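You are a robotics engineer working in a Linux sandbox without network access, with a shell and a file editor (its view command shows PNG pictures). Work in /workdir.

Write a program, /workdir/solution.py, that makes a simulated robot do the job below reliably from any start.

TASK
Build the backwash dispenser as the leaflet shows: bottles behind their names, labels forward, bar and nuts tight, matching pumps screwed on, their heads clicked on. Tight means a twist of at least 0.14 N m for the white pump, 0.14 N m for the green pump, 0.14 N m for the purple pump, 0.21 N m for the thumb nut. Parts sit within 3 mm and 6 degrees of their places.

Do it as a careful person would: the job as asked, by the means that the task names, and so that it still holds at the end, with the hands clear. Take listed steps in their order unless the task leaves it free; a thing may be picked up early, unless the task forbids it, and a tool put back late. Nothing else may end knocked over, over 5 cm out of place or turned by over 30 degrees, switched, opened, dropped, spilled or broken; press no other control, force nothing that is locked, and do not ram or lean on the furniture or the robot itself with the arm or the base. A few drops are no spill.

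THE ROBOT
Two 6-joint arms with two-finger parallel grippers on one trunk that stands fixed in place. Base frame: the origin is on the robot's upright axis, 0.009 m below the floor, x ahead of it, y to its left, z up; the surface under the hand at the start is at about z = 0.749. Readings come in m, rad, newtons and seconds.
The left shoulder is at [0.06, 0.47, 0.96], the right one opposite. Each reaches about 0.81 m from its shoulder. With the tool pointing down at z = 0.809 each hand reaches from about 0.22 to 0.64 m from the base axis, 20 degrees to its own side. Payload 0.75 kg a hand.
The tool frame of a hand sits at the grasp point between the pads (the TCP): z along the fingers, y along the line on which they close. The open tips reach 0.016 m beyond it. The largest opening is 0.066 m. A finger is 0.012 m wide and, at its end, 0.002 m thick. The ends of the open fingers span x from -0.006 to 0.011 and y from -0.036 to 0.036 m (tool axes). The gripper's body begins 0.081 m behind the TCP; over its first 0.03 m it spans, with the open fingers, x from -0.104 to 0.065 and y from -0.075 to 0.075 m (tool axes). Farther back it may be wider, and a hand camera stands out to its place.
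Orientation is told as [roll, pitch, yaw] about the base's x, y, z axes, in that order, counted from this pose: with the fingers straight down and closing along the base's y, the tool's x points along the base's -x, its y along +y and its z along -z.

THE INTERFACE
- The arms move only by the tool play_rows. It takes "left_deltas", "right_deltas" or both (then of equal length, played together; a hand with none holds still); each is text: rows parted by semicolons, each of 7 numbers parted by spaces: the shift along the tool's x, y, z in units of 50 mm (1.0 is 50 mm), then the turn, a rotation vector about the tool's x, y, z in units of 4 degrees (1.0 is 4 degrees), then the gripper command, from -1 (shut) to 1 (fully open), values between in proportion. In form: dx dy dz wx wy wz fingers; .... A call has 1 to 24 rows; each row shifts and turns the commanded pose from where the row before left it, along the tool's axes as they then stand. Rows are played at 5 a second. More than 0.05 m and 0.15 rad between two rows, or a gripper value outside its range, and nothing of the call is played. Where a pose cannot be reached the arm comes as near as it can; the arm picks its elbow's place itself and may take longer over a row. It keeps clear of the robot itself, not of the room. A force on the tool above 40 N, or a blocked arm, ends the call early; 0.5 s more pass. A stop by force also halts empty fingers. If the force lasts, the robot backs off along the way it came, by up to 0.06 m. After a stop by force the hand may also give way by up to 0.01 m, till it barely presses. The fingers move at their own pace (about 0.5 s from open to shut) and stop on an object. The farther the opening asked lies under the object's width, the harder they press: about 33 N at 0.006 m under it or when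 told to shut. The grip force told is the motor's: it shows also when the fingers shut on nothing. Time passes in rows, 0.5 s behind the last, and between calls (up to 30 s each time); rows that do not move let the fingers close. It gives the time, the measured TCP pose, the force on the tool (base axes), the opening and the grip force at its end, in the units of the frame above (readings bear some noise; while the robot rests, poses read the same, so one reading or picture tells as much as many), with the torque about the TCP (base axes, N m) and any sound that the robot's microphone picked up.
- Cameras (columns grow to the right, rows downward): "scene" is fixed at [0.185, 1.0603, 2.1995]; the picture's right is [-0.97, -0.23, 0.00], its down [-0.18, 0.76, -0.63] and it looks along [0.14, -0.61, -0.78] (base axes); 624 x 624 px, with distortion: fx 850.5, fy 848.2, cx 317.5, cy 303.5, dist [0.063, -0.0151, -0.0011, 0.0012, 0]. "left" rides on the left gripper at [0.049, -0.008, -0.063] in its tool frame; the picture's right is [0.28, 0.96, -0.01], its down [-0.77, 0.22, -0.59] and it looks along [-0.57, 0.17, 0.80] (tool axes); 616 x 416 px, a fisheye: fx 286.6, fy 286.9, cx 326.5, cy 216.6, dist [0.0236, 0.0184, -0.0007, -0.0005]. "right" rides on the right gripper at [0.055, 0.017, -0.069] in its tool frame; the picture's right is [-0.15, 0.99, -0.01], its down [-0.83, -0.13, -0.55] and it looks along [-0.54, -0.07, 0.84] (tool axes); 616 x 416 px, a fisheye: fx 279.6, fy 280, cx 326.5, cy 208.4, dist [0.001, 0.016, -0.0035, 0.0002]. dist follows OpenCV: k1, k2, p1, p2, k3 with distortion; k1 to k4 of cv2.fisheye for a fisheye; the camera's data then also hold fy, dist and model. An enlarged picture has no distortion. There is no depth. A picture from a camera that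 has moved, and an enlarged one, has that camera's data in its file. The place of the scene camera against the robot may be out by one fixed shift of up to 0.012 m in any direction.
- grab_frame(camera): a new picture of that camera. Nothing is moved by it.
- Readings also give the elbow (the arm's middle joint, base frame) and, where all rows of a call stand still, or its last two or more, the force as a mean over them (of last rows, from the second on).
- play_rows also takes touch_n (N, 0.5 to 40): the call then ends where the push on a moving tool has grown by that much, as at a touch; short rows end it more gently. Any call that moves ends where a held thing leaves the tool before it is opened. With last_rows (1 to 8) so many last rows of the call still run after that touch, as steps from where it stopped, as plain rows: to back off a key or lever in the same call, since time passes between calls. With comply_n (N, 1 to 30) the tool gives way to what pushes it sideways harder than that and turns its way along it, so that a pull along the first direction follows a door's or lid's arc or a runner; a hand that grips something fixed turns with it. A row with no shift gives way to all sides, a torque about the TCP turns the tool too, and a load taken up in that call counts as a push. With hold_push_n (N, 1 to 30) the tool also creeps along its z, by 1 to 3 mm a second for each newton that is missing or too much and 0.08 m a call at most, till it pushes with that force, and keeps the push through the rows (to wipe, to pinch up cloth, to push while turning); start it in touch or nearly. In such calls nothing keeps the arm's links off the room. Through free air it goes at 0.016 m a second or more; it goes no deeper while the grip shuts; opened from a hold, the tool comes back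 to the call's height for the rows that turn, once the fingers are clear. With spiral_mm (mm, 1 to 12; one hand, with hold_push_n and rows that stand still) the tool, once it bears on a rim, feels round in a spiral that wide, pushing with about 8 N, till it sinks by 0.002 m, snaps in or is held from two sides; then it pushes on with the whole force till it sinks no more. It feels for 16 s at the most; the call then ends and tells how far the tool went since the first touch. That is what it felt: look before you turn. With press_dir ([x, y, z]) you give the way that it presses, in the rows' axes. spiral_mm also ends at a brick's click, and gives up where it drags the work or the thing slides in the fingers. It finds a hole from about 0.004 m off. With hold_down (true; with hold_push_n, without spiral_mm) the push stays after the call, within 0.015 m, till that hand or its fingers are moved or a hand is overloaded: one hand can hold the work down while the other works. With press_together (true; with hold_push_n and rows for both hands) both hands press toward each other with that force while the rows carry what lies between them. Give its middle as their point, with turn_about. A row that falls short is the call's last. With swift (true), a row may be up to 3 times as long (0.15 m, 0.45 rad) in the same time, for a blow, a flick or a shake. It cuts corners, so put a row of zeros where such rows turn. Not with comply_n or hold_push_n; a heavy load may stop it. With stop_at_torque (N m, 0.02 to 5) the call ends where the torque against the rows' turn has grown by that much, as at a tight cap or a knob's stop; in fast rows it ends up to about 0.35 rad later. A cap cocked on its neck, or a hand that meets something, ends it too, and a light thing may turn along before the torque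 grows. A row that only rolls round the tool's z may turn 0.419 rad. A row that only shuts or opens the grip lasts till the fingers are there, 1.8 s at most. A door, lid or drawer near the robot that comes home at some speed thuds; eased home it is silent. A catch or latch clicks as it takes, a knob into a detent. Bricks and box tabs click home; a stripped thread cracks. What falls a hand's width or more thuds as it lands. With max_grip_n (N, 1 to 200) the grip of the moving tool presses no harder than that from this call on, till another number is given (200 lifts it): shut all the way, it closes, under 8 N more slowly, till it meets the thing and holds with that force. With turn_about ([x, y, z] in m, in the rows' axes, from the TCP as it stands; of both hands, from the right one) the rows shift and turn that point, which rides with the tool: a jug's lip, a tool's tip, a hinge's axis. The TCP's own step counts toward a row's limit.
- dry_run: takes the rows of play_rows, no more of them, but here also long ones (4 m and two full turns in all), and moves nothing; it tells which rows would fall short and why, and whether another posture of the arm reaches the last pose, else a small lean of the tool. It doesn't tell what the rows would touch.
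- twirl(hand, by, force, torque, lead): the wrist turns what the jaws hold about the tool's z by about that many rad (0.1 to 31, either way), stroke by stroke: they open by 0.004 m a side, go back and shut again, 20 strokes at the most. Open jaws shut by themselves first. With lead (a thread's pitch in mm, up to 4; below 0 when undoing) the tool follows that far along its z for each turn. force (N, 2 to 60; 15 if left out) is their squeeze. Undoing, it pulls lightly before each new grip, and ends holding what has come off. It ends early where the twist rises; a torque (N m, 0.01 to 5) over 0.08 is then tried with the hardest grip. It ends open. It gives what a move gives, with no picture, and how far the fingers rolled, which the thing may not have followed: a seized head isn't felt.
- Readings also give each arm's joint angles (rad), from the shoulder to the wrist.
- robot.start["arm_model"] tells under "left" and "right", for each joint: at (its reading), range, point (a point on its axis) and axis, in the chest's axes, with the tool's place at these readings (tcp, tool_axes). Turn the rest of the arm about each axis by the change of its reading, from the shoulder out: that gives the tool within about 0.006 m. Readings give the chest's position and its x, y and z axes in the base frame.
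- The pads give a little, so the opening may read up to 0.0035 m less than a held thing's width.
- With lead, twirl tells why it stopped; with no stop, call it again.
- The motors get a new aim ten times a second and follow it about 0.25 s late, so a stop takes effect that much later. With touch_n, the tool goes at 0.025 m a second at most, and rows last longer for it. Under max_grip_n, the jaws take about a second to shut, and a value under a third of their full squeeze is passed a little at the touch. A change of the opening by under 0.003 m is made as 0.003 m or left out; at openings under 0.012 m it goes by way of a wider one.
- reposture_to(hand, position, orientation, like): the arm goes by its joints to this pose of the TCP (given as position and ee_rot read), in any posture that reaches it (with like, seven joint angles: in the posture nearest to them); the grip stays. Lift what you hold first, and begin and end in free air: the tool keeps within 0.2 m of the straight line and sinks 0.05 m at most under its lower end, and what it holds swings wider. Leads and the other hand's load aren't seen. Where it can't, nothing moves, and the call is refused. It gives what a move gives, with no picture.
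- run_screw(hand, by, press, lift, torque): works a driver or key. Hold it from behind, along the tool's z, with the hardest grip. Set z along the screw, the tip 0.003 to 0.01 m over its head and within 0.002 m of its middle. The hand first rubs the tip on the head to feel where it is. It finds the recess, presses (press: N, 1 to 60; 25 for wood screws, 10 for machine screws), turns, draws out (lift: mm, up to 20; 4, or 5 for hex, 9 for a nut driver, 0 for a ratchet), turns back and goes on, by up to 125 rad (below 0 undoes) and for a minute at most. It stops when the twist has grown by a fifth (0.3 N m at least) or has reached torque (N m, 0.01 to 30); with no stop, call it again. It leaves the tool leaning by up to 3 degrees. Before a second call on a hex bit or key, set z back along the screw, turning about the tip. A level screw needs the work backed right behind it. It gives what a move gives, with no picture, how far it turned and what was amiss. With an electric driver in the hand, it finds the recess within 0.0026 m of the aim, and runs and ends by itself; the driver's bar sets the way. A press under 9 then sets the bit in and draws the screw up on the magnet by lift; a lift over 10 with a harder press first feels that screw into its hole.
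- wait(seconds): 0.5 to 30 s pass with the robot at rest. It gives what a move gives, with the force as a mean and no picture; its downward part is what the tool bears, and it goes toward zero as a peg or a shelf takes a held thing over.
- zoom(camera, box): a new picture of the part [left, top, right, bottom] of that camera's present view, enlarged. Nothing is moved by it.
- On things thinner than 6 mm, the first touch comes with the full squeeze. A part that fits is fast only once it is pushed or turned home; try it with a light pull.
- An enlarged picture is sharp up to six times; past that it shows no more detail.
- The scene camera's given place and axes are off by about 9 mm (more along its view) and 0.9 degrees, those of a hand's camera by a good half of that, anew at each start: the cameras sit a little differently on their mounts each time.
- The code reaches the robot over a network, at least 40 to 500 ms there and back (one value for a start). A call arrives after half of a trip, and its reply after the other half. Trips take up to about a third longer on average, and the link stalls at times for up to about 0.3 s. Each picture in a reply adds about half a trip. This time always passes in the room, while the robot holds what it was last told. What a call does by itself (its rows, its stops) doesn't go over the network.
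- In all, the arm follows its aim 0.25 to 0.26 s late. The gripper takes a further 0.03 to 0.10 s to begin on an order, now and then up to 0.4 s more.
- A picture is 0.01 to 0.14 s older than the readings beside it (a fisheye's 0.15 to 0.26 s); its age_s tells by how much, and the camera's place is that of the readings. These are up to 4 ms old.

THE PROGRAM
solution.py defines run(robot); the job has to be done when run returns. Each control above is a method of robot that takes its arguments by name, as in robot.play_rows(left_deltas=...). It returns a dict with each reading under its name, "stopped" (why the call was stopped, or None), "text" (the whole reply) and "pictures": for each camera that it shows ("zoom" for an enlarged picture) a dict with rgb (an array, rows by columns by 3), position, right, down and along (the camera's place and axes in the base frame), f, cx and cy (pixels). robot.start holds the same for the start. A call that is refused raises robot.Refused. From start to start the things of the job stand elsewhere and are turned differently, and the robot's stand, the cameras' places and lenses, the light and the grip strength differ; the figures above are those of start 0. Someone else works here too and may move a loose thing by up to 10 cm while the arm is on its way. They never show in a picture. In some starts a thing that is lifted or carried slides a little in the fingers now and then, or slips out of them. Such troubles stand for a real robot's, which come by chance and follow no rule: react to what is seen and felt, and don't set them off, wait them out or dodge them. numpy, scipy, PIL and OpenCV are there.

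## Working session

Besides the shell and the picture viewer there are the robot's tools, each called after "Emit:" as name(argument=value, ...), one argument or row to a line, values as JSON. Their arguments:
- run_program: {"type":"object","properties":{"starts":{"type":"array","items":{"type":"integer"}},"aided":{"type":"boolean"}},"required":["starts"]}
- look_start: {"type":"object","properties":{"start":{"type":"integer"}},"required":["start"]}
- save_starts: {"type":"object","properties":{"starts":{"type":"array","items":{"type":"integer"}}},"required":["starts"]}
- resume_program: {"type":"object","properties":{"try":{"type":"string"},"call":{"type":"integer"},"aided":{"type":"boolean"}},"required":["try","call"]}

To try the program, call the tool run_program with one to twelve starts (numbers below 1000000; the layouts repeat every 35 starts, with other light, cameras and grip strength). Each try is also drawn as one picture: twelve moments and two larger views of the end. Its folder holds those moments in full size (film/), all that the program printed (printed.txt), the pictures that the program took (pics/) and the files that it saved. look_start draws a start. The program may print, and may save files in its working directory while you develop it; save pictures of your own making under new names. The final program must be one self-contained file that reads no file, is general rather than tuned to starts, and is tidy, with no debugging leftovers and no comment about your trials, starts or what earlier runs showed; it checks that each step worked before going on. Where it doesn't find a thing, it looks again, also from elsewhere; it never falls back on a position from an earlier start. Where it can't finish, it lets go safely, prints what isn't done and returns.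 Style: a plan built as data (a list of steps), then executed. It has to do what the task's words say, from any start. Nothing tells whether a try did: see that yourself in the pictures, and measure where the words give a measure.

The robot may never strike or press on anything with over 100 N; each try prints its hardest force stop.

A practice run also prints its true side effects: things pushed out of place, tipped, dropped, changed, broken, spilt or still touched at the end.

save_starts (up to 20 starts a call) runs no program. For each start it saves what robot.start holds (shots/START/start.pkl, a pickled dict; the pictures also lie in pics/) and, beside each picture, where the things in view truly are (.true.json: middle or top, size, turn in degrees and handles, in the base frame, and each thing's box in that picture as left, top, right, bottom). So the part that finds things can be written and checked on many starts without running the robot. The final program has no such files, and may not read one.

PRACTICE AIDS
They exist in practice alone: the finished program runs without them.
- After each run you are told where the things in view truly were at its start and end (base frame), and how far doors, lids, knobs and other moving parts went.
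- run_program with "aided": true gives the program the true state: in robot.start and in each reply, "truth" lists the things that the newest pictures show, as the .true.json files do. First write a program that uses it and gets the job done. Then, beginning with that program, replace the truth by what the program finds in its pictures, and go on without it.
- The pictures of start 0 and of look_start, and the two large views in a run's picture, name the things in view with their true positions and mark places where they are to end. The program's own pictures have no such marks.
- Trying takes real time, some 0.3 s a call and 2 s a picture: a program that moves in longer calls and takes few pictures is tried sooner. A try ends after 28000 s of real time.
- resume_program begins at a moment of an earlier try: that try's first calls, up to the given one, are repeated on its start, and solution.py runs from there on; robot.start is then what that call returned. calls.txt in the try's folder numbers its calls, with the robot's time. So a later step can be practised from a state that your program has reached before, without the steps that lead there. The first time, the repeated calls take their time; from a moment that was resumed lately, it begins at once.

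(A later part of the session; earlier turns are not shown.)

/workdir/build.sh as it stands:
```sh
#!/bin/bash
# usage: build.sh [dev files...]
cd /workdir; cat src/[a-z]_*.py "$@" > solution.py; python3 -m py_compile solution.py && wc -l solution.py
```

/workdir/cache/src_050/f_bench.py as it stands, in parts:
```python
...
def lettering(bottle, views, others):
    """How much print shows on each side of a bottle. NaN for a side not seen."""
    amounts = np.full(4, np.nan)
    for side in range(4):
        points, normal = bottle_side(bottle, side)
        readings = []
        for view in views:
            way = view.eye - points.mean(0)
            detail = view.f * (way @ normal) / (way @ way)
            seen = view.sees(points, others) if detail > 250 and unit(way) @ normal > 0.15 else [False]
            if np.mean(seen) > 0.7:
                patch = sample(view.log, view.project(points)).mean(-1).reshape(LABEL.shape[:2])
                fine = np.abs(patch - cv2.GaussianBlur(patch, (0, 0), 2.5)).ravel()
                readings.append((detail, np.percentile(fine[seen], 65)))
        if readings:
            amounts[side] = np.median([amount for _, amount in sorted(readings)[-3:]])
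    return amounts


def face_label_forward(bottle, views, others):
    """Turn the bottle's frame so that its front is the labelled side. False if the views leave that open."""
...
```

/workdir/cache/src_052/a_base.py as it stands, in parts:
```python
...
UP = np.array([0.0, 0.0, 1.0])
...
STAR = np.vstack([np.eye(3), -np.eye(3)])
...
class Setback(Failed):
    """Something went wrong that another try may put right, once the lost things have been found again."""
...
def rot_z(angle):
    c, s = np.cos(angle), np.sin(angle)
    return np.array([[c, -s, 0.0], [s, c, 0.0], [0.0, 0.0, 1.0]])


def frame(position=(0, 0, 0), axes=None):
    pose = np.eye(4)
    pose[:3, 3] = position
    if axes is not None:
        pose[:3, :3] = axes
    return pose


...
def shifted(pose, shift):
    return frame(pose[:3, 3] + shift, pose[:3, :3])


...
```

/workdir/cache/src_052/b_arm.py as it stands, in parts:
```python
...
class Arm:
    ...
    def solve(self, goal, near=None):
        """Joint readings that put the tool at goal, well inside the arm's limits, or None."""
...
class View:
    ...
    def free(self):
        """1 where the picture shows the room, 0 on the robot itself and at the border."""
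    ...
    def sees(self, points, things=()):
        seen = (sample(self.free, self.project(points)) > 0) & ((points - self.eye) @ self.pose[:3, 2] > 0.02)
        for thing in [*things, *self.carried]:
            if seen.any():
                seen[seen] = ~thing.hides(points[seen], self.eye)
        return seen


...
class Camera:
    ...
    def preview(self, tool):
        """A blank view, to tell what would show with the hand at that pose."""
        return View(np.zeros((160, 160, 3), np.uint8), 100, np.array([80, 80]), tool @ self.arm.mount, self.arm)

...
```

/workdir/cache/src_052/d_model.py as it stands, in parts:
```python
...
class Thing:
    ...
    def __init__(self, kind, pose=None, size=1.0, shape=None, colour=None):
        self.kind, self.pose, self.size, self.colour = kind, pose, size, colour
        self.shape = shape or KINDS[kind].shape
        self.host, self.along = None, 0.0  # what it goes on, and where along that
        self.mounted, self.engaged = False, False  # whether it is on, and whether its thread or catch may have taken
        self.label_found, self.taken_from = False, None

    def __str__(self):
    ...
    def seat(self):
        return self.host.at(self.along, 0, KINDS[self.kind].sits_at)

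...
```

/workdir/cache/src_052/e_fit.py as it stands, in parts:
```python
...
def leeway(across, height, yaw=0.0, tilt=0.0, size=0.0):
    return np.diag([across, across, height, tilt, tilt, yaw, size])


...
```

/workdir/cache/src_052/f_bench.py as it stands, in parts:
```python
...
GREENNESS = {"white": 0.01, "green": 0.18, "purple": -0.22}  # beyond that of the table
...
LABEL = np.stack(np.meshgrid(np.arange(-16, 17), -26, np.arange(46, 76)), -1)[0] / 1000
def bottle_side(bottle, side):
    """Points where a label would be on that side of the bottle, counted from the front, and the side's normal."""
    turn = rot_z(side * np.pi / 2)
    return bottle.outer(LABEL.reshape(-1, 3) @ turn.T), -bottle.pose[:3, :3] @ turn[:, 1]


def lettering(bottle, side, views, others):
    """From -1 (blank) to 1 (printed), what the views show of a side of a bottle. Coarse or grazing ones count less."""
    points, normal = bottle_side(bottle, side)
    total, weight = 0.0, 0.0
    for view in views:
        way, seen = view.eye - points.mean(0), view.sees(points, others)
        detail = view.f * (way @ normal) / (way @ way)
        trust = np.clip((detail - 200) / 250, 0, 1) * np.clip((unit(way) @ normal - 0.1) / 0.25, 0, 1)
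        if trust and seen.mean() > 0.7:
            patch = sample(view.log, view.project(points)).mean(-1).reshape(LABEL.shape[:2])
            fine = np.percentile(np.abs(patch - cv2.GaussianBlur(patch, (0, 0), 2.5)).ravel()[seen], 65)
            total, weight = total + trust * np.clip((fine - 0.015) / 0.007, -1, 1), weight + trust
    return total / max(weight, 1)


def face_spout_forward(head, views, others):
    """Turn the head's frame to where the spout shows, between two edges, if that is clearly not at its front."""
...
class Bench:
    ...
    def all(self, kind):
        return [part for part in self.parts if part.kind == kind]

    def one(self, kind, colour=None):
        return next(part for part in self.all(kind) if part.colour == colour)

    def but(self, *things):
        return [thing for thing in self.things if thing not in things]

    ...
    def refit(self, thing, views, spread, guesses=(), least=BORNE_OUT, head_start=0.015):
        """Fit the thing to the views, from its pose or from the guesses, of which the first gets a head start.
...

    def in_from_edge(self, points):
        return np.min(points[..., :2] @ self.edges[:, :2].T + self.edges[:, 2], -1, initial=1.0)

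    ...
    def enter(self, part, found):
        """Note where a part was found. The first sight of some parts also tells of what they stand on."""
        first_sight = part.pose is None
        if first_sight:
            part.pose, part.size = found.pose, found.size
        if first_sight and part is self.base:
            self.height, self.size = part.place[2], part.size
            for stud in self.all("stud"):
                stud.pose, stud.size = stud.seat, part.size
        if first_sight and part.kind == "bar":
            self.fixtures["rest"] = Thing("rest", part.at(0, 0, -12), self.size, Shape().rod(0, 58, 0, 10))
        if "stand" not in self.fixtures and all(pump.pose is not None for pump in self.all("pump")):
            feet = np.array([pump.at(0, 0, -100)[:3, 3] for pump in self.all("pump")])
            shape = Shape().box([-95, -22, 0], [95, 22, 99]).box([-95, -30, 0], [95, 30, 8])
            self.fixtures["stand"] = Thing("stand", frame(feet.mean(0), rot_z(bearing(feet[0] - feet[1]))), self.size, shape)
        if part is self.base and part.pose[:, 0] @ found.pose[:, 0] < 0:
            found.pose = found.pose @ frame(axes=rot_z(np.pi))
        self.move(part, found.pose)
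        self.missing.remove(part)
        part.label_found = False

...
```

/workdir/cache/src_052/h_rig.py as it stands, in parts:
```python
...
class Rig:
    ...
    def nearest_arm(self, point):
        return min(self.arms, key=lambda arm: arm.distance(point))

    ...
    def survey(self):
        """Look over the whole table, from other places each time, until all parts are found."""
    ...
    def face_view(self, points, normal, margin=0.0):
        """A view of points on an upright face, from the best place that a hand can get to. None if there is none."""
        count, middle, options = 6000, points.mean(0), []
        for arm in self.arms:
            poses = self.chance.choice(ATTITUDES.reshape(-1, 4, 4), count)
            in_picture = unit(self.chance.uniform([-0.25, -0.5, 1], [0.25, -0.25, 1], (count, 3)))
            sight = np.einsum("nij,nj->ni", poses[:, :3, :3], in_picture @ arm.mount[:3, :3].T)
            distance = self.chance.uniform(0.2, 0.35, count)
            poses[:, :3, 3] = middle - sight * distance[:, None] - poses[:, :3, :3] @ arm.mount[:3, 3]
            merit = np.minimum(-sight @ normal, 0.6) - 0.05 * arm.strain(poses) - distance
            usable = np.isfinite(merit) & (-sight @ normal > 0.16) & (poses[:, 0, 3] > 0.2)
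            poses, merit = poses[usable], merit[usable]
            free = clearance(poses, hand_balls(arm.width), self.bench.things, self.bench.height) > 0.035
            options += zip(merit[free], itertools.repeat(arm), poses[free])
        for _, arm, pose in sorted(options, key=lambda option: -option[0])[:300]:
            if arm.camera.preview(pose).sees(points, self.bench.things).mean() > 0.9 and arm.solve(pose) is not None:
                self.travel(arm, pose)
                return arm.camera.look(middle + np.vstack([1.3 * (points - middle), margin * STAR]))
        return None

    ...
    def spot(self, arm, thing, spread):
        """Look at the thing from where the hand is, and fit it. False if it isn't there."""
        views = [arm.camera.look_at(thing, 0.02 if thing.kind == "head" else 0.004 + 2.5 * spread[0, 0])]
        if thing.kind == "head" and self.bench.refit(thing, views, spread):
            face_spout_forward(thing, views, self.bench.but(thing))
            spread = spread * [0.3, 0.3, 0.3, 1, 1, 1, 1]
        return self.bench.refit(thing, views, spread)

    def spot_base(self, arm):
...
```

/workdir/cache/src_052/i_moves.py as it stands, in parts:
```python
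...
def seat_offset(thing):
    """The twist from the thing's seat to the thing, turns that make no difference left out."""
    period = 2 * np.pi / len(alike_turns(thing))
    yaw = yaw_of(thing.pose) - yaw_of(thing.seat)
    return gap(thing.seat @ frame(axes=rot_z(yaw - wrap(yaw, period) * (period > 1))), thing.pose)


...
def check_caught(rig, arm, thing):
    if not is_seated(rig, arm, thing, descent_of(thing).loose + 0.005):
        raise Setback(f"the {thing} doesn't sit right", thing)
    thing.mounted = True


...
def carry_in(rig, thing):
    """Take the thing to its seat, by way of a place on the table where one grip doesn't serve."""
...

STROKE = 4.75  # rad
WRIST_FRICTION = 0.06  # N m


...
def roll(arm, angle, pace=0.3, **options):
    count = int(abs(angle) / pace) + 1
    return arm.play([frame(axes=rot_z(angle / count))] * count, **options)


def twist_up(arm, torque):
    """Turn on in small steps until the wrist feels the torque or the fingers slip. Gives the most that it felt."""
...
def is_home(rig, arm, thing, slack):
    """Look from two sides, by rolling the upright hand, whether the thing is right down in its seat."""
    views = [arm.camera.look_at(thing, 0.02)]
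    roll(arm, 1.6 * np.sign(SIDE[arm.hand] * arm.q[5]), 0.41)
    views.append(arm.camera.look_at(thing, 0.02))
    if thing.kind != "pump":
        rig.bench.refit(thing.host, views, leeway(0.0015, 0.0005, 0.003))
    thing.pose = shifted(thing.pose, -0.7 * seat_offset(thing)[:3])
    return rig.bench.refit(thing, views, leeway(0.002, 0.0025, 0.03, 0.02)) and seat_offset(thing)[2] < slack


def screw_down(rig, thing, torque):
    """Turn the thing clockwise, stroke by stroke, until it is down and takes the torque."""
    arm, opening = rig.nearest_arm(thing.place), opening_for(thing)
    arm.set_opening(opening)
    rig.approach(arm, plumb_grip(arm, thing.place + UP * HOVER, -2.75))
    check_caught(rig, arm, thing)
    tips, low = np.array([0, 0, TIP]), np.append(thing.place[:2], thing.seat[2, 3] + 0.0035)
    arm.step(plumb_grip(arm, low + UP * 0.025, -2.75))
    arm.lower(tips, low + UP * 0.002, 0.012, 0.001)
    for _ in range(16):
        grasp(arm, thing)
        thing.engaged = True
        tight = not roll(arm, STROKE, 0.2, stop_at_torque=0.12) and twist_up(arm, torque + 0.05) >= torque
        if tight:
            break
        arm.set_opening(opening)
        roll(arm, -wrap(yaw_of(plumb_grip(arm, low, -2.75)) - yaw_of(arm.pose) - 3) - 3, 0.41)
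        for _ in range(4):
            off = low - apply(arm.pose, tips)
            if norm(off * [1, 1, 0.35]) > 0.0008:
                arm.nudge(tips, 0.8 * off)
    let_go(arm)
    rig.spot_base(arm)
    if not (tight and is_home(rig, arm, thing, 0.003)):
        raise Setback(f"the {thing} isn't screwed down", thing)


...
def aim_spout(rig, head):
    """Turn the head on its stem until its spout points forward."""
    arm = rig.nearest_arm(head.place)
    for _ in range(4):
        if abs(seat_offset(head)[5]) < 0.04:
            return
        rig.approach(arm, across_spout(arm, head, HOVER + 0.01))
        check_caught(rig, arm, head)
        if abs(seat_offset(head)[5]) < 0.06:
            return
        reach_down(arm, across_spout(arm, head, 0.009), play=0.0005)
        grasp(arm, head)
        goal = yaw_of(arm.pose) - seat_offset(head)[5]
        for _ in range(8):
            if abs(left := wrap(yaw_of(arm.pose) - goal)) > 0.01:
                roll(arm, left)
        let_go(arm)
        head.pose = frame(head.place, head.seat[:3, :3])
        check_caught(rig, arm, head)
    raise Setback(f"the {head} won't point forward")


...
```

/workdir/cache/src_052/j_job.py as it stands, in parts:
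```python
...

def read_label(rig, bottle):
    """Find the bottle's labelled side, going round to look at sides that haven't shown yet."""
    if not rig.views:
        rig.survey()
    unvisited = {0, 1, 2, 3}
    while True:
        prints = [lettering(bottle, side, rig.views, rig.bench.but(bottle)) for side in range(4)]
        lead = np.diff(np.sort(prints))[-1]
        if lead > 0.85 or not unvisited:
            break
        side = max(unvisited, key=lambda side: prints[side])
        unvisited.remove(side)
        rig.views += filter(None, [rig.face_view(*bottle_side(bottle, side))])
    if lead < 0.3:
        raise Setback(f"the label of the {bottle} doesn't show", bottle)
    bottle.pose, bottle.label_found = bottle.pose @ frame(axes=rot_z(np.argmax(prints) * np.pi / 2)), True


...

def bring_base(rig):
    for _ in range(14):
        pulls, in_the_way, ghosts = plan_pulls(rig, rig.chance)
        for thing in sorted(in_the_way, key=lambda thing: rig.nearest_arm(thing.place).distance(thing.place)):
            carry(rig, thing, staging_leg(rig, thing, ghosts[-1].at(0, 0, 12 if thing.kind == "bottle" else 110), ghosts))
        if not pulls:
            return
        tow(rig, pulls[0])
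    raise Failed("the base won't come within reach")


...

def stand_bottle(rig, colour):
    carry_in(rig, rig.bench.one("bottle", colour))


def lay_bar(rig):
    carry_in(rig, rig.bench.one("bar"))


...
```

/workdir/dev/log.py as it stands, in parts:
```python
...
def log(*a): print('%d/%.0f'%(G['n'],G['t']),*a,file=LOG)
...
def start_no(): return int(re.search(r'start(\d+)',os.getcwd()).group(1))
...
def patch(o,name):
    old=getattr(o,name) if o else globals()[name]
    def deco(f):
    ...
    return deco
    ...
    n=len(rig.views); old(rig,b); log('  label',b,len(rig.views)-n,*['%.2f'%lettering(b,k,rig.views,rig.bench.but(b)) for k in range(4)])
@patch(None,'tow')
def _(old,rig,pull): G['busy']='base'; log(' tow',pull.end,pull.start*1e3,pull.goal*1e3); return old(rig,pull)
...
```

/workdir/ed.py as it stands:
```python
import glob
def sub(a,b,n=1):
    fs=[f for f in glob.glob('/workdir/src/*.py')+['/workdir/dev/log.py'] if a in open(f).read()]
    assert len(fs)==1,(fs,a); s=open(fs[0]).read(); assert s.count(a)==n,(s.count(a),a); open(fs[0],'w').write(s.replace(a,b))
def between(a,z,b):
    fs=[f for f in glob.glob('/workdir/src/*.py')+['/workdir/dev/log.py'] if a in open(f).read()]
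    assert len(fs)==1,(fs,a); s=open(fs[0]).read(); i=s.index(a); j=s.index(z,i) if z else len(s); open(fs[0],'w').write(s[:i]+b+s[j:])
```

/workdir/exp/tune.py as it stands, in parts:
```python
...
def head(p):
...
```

View /workdir/v/a.jpg

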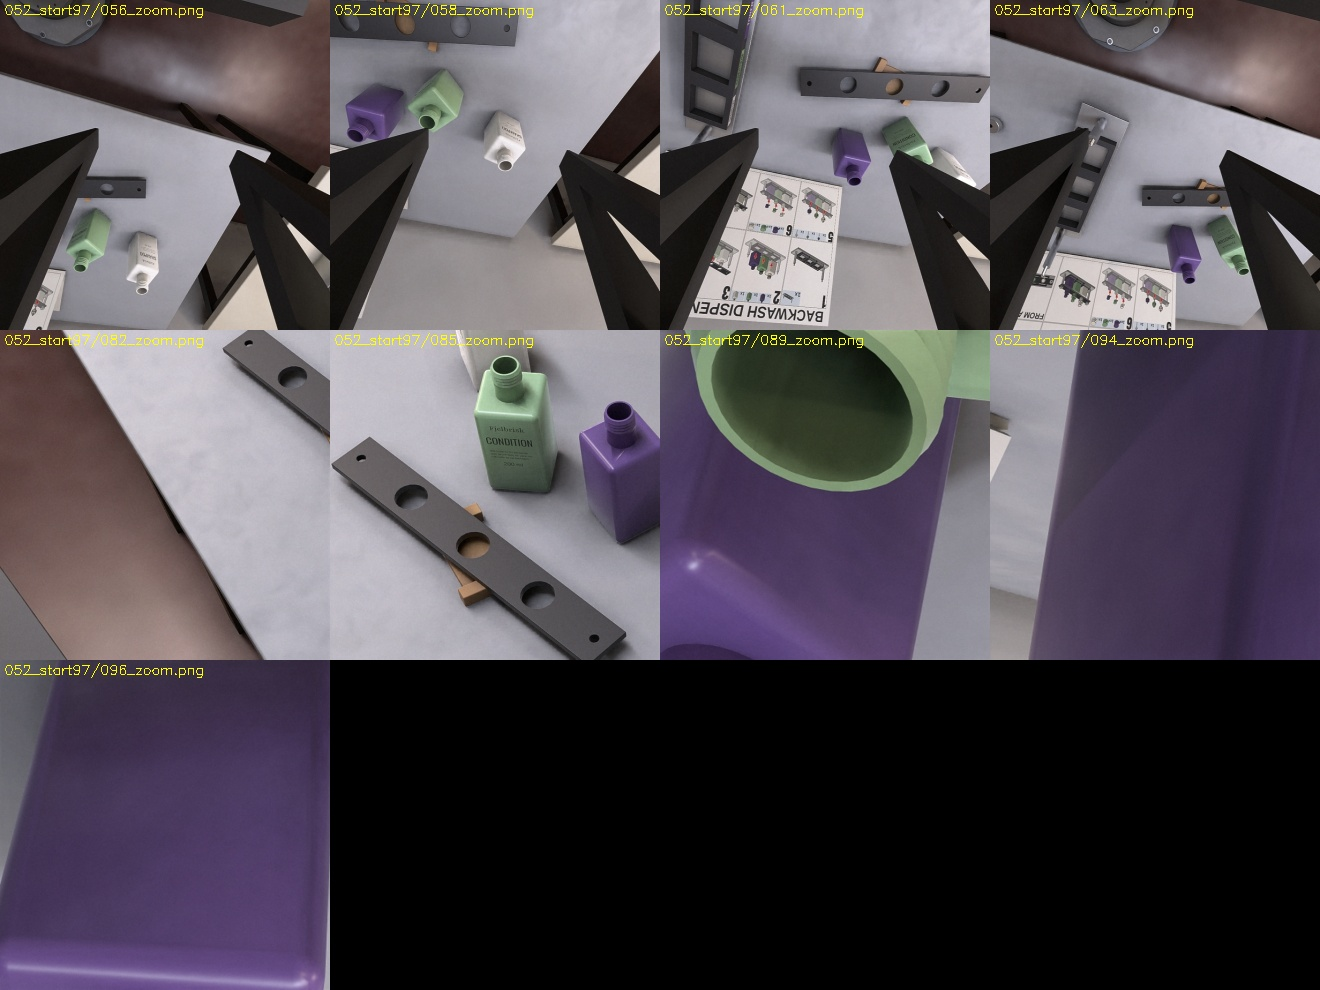

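```bash
cd /workdir && sed -n '/^class Shape/,/^def base_shape/p' src/d_model.py; sed -n '/^def bottle_shape/,/^def /p' src/d_model.py; grep -n "^LABEL" src/*.py; sed -n '/^class View/,/^class Photo/p' src/b_arm.py
```

```text
class Shape:
    """The edges and solids of a thing at its nominal size, in its own frame. Built from millimetres."""

    def __init__(self):
        self.points, self.tangents, self.radii = np.zeros((0, 3)), np.zeros((0, 3)), np.zeros(0)
        self.boxes, self.rods = [], []

    def add(self, points, tangents, radius=0.0):
        self.points = np.vstack([self.points, points / 1000])
        self.tangents = np.vstack([self.tangents, np.broadcast_to(unit(tangents), points.shape)])
        self.radii = np.append(self.radii, np.full(len(points), radius / 1000))
        return self

    def line(self, a, b, count, radius=0.0):
        a, b = np.array(a, float), np.array(b, float)
        return self.add(a + (b - a) * (np.arange(count)[:, None] + 0.7) / (count + 0.4), b - a, radius)

    def rectangle(self, x, half_x, half_y, z, spacing, corner=0.0):
        for side in (-1, 1):
            self.line([x - half_x + corner, side * half_y, z], [x + half_x - corner, side * half_y, z],
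                      round(2 * half_x / spacing))
            self.line([x + side * half_x, corner - half_y, z], [x + side * half_x, half_y - corner, z],
                      round(2 * half_y / spacing))
        return self

    def circle(self, x, radius, z, count):
        around = np.array([heading(a) for a in np.arange(count) * 2 * np.pi / count])
        return self.add(around * radius + [x, 0, z], np.cross(UP, around))

    def box(self, low, high):
        self.boxes.append((np.array(low) / 1000, np.array(high) / 1000))
        return self

    def rod(self, x, radius, bottom, top, count=0):
        """An upright cylinder, with count points on each side of its outline."""
        self.rods.append(np.array([x, radius, bottom, top]) / 1000)
        return self.line([x, 0, bottom], [x, 0, top], count, radius).line([x, 0, bottom], [x, 0, top], count, -radius)

    def join(self, other, x, z):
        """Take in another shape, with its origin at x and z."""
        shift = np.array([x, 0, z]) / 1000
        self.boxes += [(low + shift, high + shift) for low, high in other.boxes]
        self.rods += [rod + shift[[0, 1, 2, 2]] for rod in other.rods]
        return self.add(1000 * (other.points + shift), other.tangents, 1000 * other.radii)

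    def edges(self, eye):
        """The edge points. Those of round surfaces lie on the outline that is seen from eye."""
        across = np.cross(self.tangents, eye - self.points)
        sine = np.minimum(np.abs(self.radii) / np.maximum(norm(across), 1e-6), 1)[:, None]
        across = unit(across)
        return self.points + np.abs(self.radii[:, None]) * sine * np.cross(across, self.tangents) \
            + self.radii[:, None] * np.sqrt(1 - sine ** 2) * across

    def hides(self, points, eye, grow):
        """Which points have one of the solids, grown by grow, between them and eye."""
        way = eye - points
        way[np.abs(way) < 1e-9] = 1e-9
        hidden = np.zeros(len(points), bool)
        for low, high in self.boxes:
            a, b = (low - grow - points) / way, (high + grow - points) / way
            hidden |= np.maximum(np.minimum(a, b).max(1), 0) < np.minimum(np.maximum(a, b).min(1), 1)
        flat = np.sum(way[:, :2] ** 2, 1)
        for x, radius, bottom, top in self.rods:
            off = points[:, :2] - [x, 0]
            nearest = -np.sum(off * way[:, :2], 1) / flat
            half = np.sqrt(np.maximum(nearest ** 2 - (np.sum(off ** 2, 1) - (radius + grow) ** 2) / flat, 0))
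            a, b = (bottom - grow - points[:, 2]) / way[:, 2], (top + grow - points[:, 2]) / way[:, 2]
            hidden |= np.maximum(np.maximum(nearest - half, np.minimum(a, b)), 0) \
                < np.minimum(np.minimum(nearest + half, np.maximum(a, b)), 1)
        return hidden

    @cached_property
    def hulls(self):
        """For each solid, points that span it."""
        ring = np.array([heading(angle) for angle in np.arange(8) * np.pi / 4])
        return [np.array(list(itertools.product(*zip(low, high)))) for low, high in self.boxes] \
            + [np.vstack([radius * ring + [x, 0, z] for z in ends]) for x, radius, *ends in self.rods]

    def depth(self, up):
        """How far the shape reaches below its origin, if that direction is up."""
        aside = 10 * unit(np.cross(up, UP) + [1e-6, 0, 0])
        return -np.min(np.vstack([self.edges(aside), *self.hulls]) @ up)

    def distance(self, points):
        """How far each point is from the nearest solid, counted up to 0.1 m."""
        corners = np.vstack(self.hulls)
        near = np.all((points > corners.min(0) - 0.1) & (points < corners.max(0) + 0.1), -1)
        distances, points = np.full(near.shape, 0.1), points[near]
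        outside = [np.maximum(low - points, points - high) for low, high in self.boxes]
        outside += [np.stack([norm(points[:, :2] - [x, 0]) - radius, bottom - points[:, 2], points[:, 2] - top], 1)
                    for x, radius, bottom, top in self.rods]
        distances[near] = np.min([norm(np.maximum(d, 0)) for d in outside], axis=0, initial=0.1)
        return distances


PITCH, POST, BAR_SEAT, STUD_TOP = 75.0, 138.0, 103.0, 121.0  # on the base, in millimetres


def base_shape():
def bottle_shape():
    shape = Shape().box([-26.2, -21.8, 4], [26.2, 21.8, 85]).box([-21.8, -26.2, 4], [21.8, 26.2, 85])
    shape.box([-21.8, -21.8, 0], [21.8, 21.8, 89.4]).rod(0, 11.85, 90, 116.5, 8).rod(0, 10.7, 116, 117.9)
    for x, y, radius in itertools.product((-21.8, 21.8), (-21.8, 21.8), (-4, 4)):
        shape.line([x, y, 4], [x, y, 85], 10, radius)
        shape.line([x, y, 4], [-y, x, 4], 10, radius).line([x, y, 85], [-y, x, 85], 10, radius)
    shape.circle(0, 11.95, 90.3, 16).circle(0, 12, 106, 24)
    return shape.circle(0, 9.35, 117.9, 28).circle(0, 10.7, 117.9, 20)


def loaded_base_shape():
src/f_bench.py:118:LABEL = np.stack(np.meshgrid(np.arange(-16, 17), -26, np.arange(46, 76)), -1)[0] / 1000
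class View:
    """An undistorted picture and the pose of its camera. A hand's view also knows of the fingers and their load."""

    def __init__(self, rgb, f, centre, pose, arm=None):
        self.rgb, self.f, self.centre, self.pose = rgb, f, centre, pose
        self.tool, self.carried, self.blinds = None, [], []
        if arm:
            self.tool, self.opening = pose @ inverse(arm.mount), arm.width
            self.carried = [Thing(arm.held.kind, self.tool @ arm.hold, arm.held.size)] if arm.held else []

    @property
    def eye(self):
        return self.pose[:3, 3]

    def project(self, points):
        p = (np.asarray(points) - self.eye) @ self.pose[:3, :3]
        return p[..., :2] / np.maximum(p[..., 2:], 0.005) * self.f + self.centre

    def rays(self, pixels):
        xy = (np.asarray(pixels) - self.centre) / self.f
        return unit(np.concatenate([xy, np.ones(xy.shape[:-1] + (1,))], -1) @ self.pose[:3, :3].T)

    def from_above(self, image, corner, cell, cells):
        """An image of this view's size, cast onto a level grid."""
        to_camera = self.pose[:3, :3].T @ np.c_[[0, cell, 0], [cell, 0, 0], corner - self.eye]
        warp = np.array([[self.f, 0, self.centre[0]], [0, self.f, self.centre[1]], [0, 0, 1]]) @ to_camera
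        return cv2.warpPerspective(image, warp, cells[::-1], flags=cv2.WARP_INVERSE_MAP | cv2.INTER_LINEAR,
                                   borderMode=cv2.BORDER_REPLICATE)

    @cached_property
    def log(self):
        return np.log(cv2.GaussianBlur(self.rgb.astype(np.float32), (0, 0), 0.8) + 20)

    @cached_property
    def free(self):
        """1 where the picture shows the room, 0 on the robot itself and at the border."""
        free, blinds = np.pad(np.ones(np.array(self.rgb.shape[:2]) - 8, np.uint8), 4), self.blinds
        if self.tool is not None:
            blinds = [apply(self.tool, (FINGER + [0, self.opening / 2, 0]) * [1, side, 1]) for side in (-1, 1)]
        for hull in blinds:
            self.fill(free, hull, 0)
        return free

    def fill(self, mask, hull, value):
        cv2.fillConvexPoly(mask, cv2.convexHull(self.project(hull).astype(np.int32)), value)

    def sees(self, points, things=()):
        seen = (sample(self.free, self.project(points)) > 0) & ((points - self.eye) @ self.pose[:3, 2] > 0.02)
        for thing in [*things, *self.carried]:
            if seen.any():
                seen[seen] = ~thing.hides(points[seen], self.eye)
        return seen


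class Photo(View):
```

```bash
cd /workdir && cat > /tmp/e.py <<'EOF'
from ed import *
sub('''        if thing.kind == "head" and self.bench.refit(thing, views, spread):
            face_spout_forward(thing, views, self.bench.but(thing))
            spread = spread * [0.3, 0.3, 0.3, 1, 1, 1, 1]
        return self.bench.refit(thing, views, spread)
''','''        return self.bench.make_out(thing, views, spread)
''')
sub('''    def in_from_edge(self, points):''','''    def make_out(self, thing, views, spread):
        """Refit a thing that stands free. A head may have spun round."""
        if thing.kind == "head" and self.refit(thing, views, spread):
            face_spout_forward(thing, views, self.but(thing))
            spread = spread * [0.3, 0.3, 0.3, 1, 1, 1, 1]
        return self.refit(thing, views, spread)

    def in_from_edge(self, points):''')
sub("return rig.bench.refit(thing, views, leeway(0.002, 0.0025, 0.03, 0.02)) and","return rig.bench.make_out(thing, views, leeway(0.002, 0.0025, 0.03, 0.02)) and")
sub('''        if abs(seat_offset(head)[5]) < 0.04:
            return
''','')
sub('''        if abs(seat_offset(head)[5]) < 0.06:
            return''','''        if abs(seat_offset(head)[5]) < 0.045 + 0.01 * count:
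            return''')
sub('''    arm = rig.nearest_arm(head.place)
    for _ in range(4):''','''    arm = rig.nearest_arm(head.place)
    for count in range(4):''')
sub('''        head.pose = frame(head.place, head.seat[:3, :3])
        check_caught(rig, arm, head)
''','''        head.pose = frame(head.place, head.seat[:3, :3])
''')
# turns
sub("STROKE = 4.75  # rad\n",'STROKE = 4.75  # rad\nTHREADS = {"nut": 26.0, "pump": 8.5}  # rad: a thing that has turned this far before it is tight hasn\'t jammed\n')
sub('''        thing.engaged = True
        tight = not roll(arm, STROKE, 0.2, stop_at_torque=0.12) and twist_up(arm, torque + 0.05) >= torque
''','''        thing.engaged, wrist = True, arm.q[5]
        tight = not roll(arm, STROKE, 0.2, stop_at_torque=0.12) and twist_up(arm, torque + 0.05) >= torque
        thing.turned += abs(arm.q[5] - wrist)
''')
sub('''    if not (tight and is_home(rig, arm, thing, 0.003)):
        raise Setback(f"the {thing} isn't screwed down", thing)
''','''    if not (tight and is_home(rig, arm, thing, 0.007 if thing.turned > THREADS[thing.kind] else 0.003)):
        raise Setback(f"the {thing} isn't screwed down", thing)
    thing.pose = shifted(thing.pose, -seat_offset(thing)[2] * UP)
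''')
sub('''        self.label_found, self.taken_from = False, None
''','''        self.turned, self.taken_from = 0.0, None  # how far it has been screwed, and where it last stood on the table
        self.prints = np.zeros(4)  # for each side, how much speaks for a label on it
''')
sub("part.label_found = False","part.prints = np.zeros(4)")
between('def read_label(','def bring_base(','''def face_label_forward(bottle):
    side = bottle.prints.argmax()
    bottle.pose, bottle.prints = bottle.pose @ frame(axes=rot_z(side * np.pi / 2)), np.roll(bottle.prints, -side)


def read_label(rig, bottle):
    """Find the bottle's labelled side, going round to look at sides that haven't shown yet."""
    if not rig.views:
        rig.survey()
    unvisited = {0, 1, 2, 3}
    while True:
        bottle.prints = np.array([lettering(bottle, side, rig.views, rig.bench.but(bottle)) for side in range(4)])
        if np.diff(np.sort(bottle.prints))[-1] > 0.85 or not unvisited:
            return face_label_forward(bottle)
        side = max(unvisited, key=bottle.prints.item)
        unvisited.remove(side)
        rig.views += filter(None, [rig.face_view(*bottle_side(bottle, side))])


def read_labels(rig):
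    for bottle in rig.bench.all("bottle"):
        if not bottle.prints.any() and not bottle.is_over_seat:
            read_label(rig, bottle)


''')
sub('''    carry_in(rig, rig.bench.one("bottle", colour))
''','''    bottle = rig.bench.one("bottle", colour)
    carry_in(rig, bottle)
    views = filter(None, (rig.face_view(*bottle_side(bottle, 0)) for _ in range(2)))
    if max((lettering(bottle, 0, [view], rig.bench.but(bottle)) for view in views), default=0) < -0.3:
        bottle.mounted, bottle.prints[0] = False, bottle.prints.min() - 1
        face_label_forward(bottle)
        raise Setback(f"the {bottle} shows a blank side")
''')
sub('''        way, seen = view.eye - points.mean(0), view.sees(points, others)
''','''        way = view.eye - points.mean(0)
        seen = cv2.erode(np.uint8(view.sees(points, others)).reshape(LABEL.shape[:2]), np.ones((11, 11))).ravel() > 0
''')
sub('''            if arm.camera.preview(pose).sees(points, self.bench.things).mean() > 0.9 and arm.solve(pose) is not None:
''','''            previews = (arm.camera.preview(shifted(pose, 0.008 * miss)) for miss in STAR)
            if all(view.sees(points, self.bench.things).mean() > 0.85 for view in previews) and arm.solve(pose) is not None:
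''')
EOF
PYTHONPATH=. python3 /tmp/e.py; grep -n "label_found" src/*.py dev/log.py exp/ck.py; grep -n "^STAR\|^CUBE" src/*.py; sed -n '/^def name_plates/,/^class Bench/p' src/f_bench.py; sed -n '/^class Photo/,$p' src/b_arm.py
```

```text
src/a_base.py:21:CUBE = np.array(list(itertools.product((-1, 1), repeat=3)))
src/a_base.py:22:STAR = np.vstack([np.eye(3), -np.eye(3)])
def name_plates(base, side):
    """Points on the three name plates, were they on that side (-1: front, 1: back) of the base."""
    return np.array([base.outer(np.array([[slot * PITCH + x, side * 36.1, z] for x in range(-28, 29, 4)
                                          for z in (18, 22, 26)]) / 1000) for slot in (-1, 0, 1)])


def colours_of_names(base, side, view, things):
    """The colours of the name plates on that side of the base, along its x. None if none show there."""
    values = [np.median(greenness(plate, view, things)) for plate in name_plates(base, side)]
    if not np.diff(np.sort(values)).min() > 0.06:
        return None
    return [sorted(GREENNESS, key=GREENNESS.get)[rank] for rank in np.argsort(np.argsort(values))]


class Bench:
class Photo(View):
    """A view that a camera has just given. Its pose can be worked out anew as the calibration improves."""

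    def __init__(self, camera, picture):
        super().__init__(np.ascontiguousarray(picture["rgb"], np.uint8), picture["f"],
                         np.array([picture["cx"], picture["cy"]]) - 0.5, camera.pose, camera.arm)
        self.camera, self.told, self.q = camera, camera_pose(picture), camera.arm and camera.arm.q
        self.blinds = [PLATE] + [hull for arm in camera.bystanders for hull in arm.hulls]
        self.place()

    def place(self):
        arm = self.camera.arm
        if arm:
            self.tool = arm.pose_at(self.q)
            mount = inverse(arm.chain.pose(self.q)) @ self.told
            mount = nudged(arm.told_mount, 0.5 * gap(arm.told_mount, mount))
            self.pose = self.tool @ nudged(mount, arm.errors[6:12])
        else:
            self.pose = nudged(self.told, self.camera.errors)


class Camera:
    ERROR_SPREAD = np.array([0.015] * 3 + [0.015] * 3)

    def __init__(self, robot, name, arm=None, bystanders=()):
        """A camera that rides on an arm, or a fixed one in whose view the bystanding arms may be."""
        self.robot, self.name, self.arm, self.bystanders = robot, name, arm, bystanders
        picture = robot.start["pictures"][name]
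        self.size = np.array(picture["rgb"].shape[1::-1])
        self.focal = np.array([picture["f"], picture.get("fy", picture["f"])])
        self.centre = np.array([picture["cx"], picture["cy"]])
        self.bend = np.array(picture.get("dist", [0.0, 0.0]))[:2]
        self.fisheye = picture.get("model") == "fisheye"
        self.told = camera_pose(picture)
        self.errors = np.zeros(6)

    @property
    def pose(self):
        return self.arm.pose @ self.arm.mount if self.arm else nudged(self.told, self.errors)

    def pixels(self, points):
        """Where points lie in the camera's plain, distorted picture."""
        p = apply(inverse(self.pose), points)
        radius = np.arctan2(norm(p[:, :2]), p[:, 2])
        radius = np.minimum(radius, 1.3) if self.fisheye else np.tan(np.minimum(radius, 0.9))
        radius = radius * (1 + self.bend[0] * radius ** 2 + self.bend[1] * radius ** 4)
        return unit(p[:, :2]) * radius[:, None] * self.focal + self.centre

    def zoom(self, middle, half):
        half = np.clip(half, 40, self.size.min() / 2 - 1)
        limit = np.minimum(self.size / 2, 235) if self.fisheye else self.size / 2
        middle = np.clip(middle, self.size / 2 - limit + half, self.size / 2 + limit - half)
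        box = [int(round(v)) for v in (*(middle - half), *(middle + half))]
        return Photo(self, self.robot.zoom(camera=self.name, box=box)["pictures"]["zoom"])

    def preview(self, tool):
        """A blank view, to tell what would show with the hand at that pose."""
        return View(np.zeros((160, 160, 3), np.uint8), 100, np.array([80, 80]), tool @ self.arm.mount, self.arm)

    def wide(self):
        return self.zoom(self.size / 2, 190 if self.fisheye else 1000)

    def look(self, points):
        """An enlarged picture that takes in the points."""
        pixels = np.clip(self.pixels(points), 0, self.size)
        low, high = pixels.min(0), pixels.max(0)
        return self.zoom((low + high) / 2, (high - low).max() / 2)

    def look_at(self, thing, margin):
        return self.look((thing.outer(thing.shape.points[::3])[:, None] + margin * STAR).reshape(-1, 3))
```

```bash
cd /workdir && cat > /tmp/e.py <<'EOF'
from ed import *
between('def stand_bottle(','def lay_bar(','''def shows_blank(rig, bottle):
    view = rig.face_view(*bottle_side(bottle, 0))
    return view is not None and lettering(bottle, 0, [view], rig.bench.but(bottle)) < -0.3


def stand_bottle(rig, colour):
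    bottle = rig.bench.one("bottle", colour)
    carry_in(rig, bottle)
    if all(shows_blank(rig, bottle) for _ in range(2)):
        bottle.mounted, bottle.prints[0] = False, bottle.prints.min() - 1
        face_label_forward(bottle)
        raise Setback(f"the {bottle} shows a blank side")


''')
sub('''        for _, arm, pose in sorted(options, key=lambda option: -option[0])[:300]:
            previews = (arm.camera.preview(shifted(pose, 0.008 * miss)) for miss in STAR)
            if all(view.sees(points, self.bench.things).mean() > 0.85 for view in previews) and arm.solve(pose) is not None:
''','''        options.sort(key=lambda option: -option[0])
        for misses, (_, arm, pose) in itertools.product((0.01 * STAR, [0 * UP]), options[:300]):
            previews = (arm.camera.preview(shifted(pose, miss)) for miss in misses)
            if all(view.sees(points, self.bench.things).mean() > 0.9 for view in previews) and arm.solve(pose) is not None:
''')
sub('''@patch(None,'tow')''','''@patch(None,'lettering')
def _(old,b,side,views,others):
    r=old(b,side,views,others)
    if b.mounted: log('  front',b,'%.2f'%r); cv2.imwrite('front%d.jpg'%G['n'],cv2.resize(views[0].rgb[...,::-1],(200,200)))
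    return r
@patch(None,'tow')''')
EOF
PYTHONPATH=. python3 /tmp/e.py
cat > dev/wrong.py <<'EOF'

@patch(None,'read_label')
def _(old,rig,b):
    old(rig,b); n=start_no()
    if n%3==0 and list(GREENNESS)[n//3%3]==b.colour:
        b.prints[1+n//9%3]=2; face_label_forward(b); log('WRONG',b,b.prints)
EOF
./build.sh dev/log.py dev/wrong.py && rm -rf cache/src_053 && cp -r src cache/src_053; W=150 N=12 ./lg 052 103 1255 1310 'fit|seated|home|EXC|!!'; W=150 N=12 ./lg 052 108 930 960 'fit|seated|home|EXC|!!|grasp'
```

```text
2850 solution.py
1270 !! heard: snap
1280 fit#148 green pump 0.56 [1.3 0.3 -0. 0. 0. 0.] [303.7 -41.5 863.3] y-97.2 t0.0 T[307 -40 838] y163 t0
1280 fit#149 green head 0.60 [0.4 0.2 0.5 33.7 15.8 -1.9] [304.3 -41.3 889.5] y-98.1 t1.0 T[297 -38 897] y-97 t1
1280 home green head False [0.6 0.2 1.9 18.3 -0.3 -14.3]
1280 EXC Setback the green head isn't clicked on
1283 fit#150 green pump 0.68 [-0.3 0.1 0.1 0. 0. 0.] [303.4 -41.4 863.4] y-97.2 t0.0 T[307 -40 838] y163 t0
1284 fit#151 green head 0.81 [-0.1 -0.2 -3.1 -7.2 5.9 -2.1] [303.8 -41.5 886.5] y-98.2 t0.7 T[297 -38 897] y-97 t1
1284 fit#152 green head 0.81 [-0. -0. -0.1 -1.5 1.6 0.1] [303.8 -41.5 886.5] y-98.2 t0.7 T[297 -38 897] y-97 t1
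1284 seated green head True [0.5 -0.1 -1.3 9.5 7.1 -16.4]
1308 fit#153 green pump 0.60 [-0.3 -0.2 0.4 0. 0. 0.] [303.1 -41.6 863.8] y-97.2 t0.0 T[306 -40 838] y164 t0
1308 fit#154 green head 0.65 [-0.5 0.1 0.7 -8.7 7.8 12.2] [302.7 -41.6 888.4] y-97.5 t0.9 T[296 -39 897] y-97 t0
1308 home green head True [-0.4 0. 0.3 0.7 14.9 -4.2]
941 grasp w25.0 g33 [339.5 -325.7 768.6] T[341 -327 755] y-143 t0
944 fit#118 nut 0.14 NO [0.1 -0.9 0.5 28.1 -3.3 0.6] [339.2 -328.9 780.1] y0.0 t1.5 T[337 -323 755] y-139 t0
944 fit#119 nut 0.22 NO [-2.7 1.7 5.3 -137.6 36.6 24.3] [336.5 -326.2 784.9] y1.2 t8.3 T[337 -323 755] y-139 t0
944 EXC Setback the nut doesn't lie in the fingers as it should
945 fit#120 nut 0.30 NO [0.2 0.8 -1.3 -32.2 2.6 -1.9] [339.4 -327.2 778.3] y-0.1 t2.0 T[337 -323 755] y-139 t0
945 fit#121 nut 0.26 NO [-0.1 -0.7 2.7 103.6 -16.5 -5.2] [339. -328.7 782.3] y-0.4 t5.8 T[337 -323 755] y-139 t0
946 !! stopped in row 1 (right hand): the held thing left the tool
947 EXC in recover Setback the nut slipped out of the fingers
```

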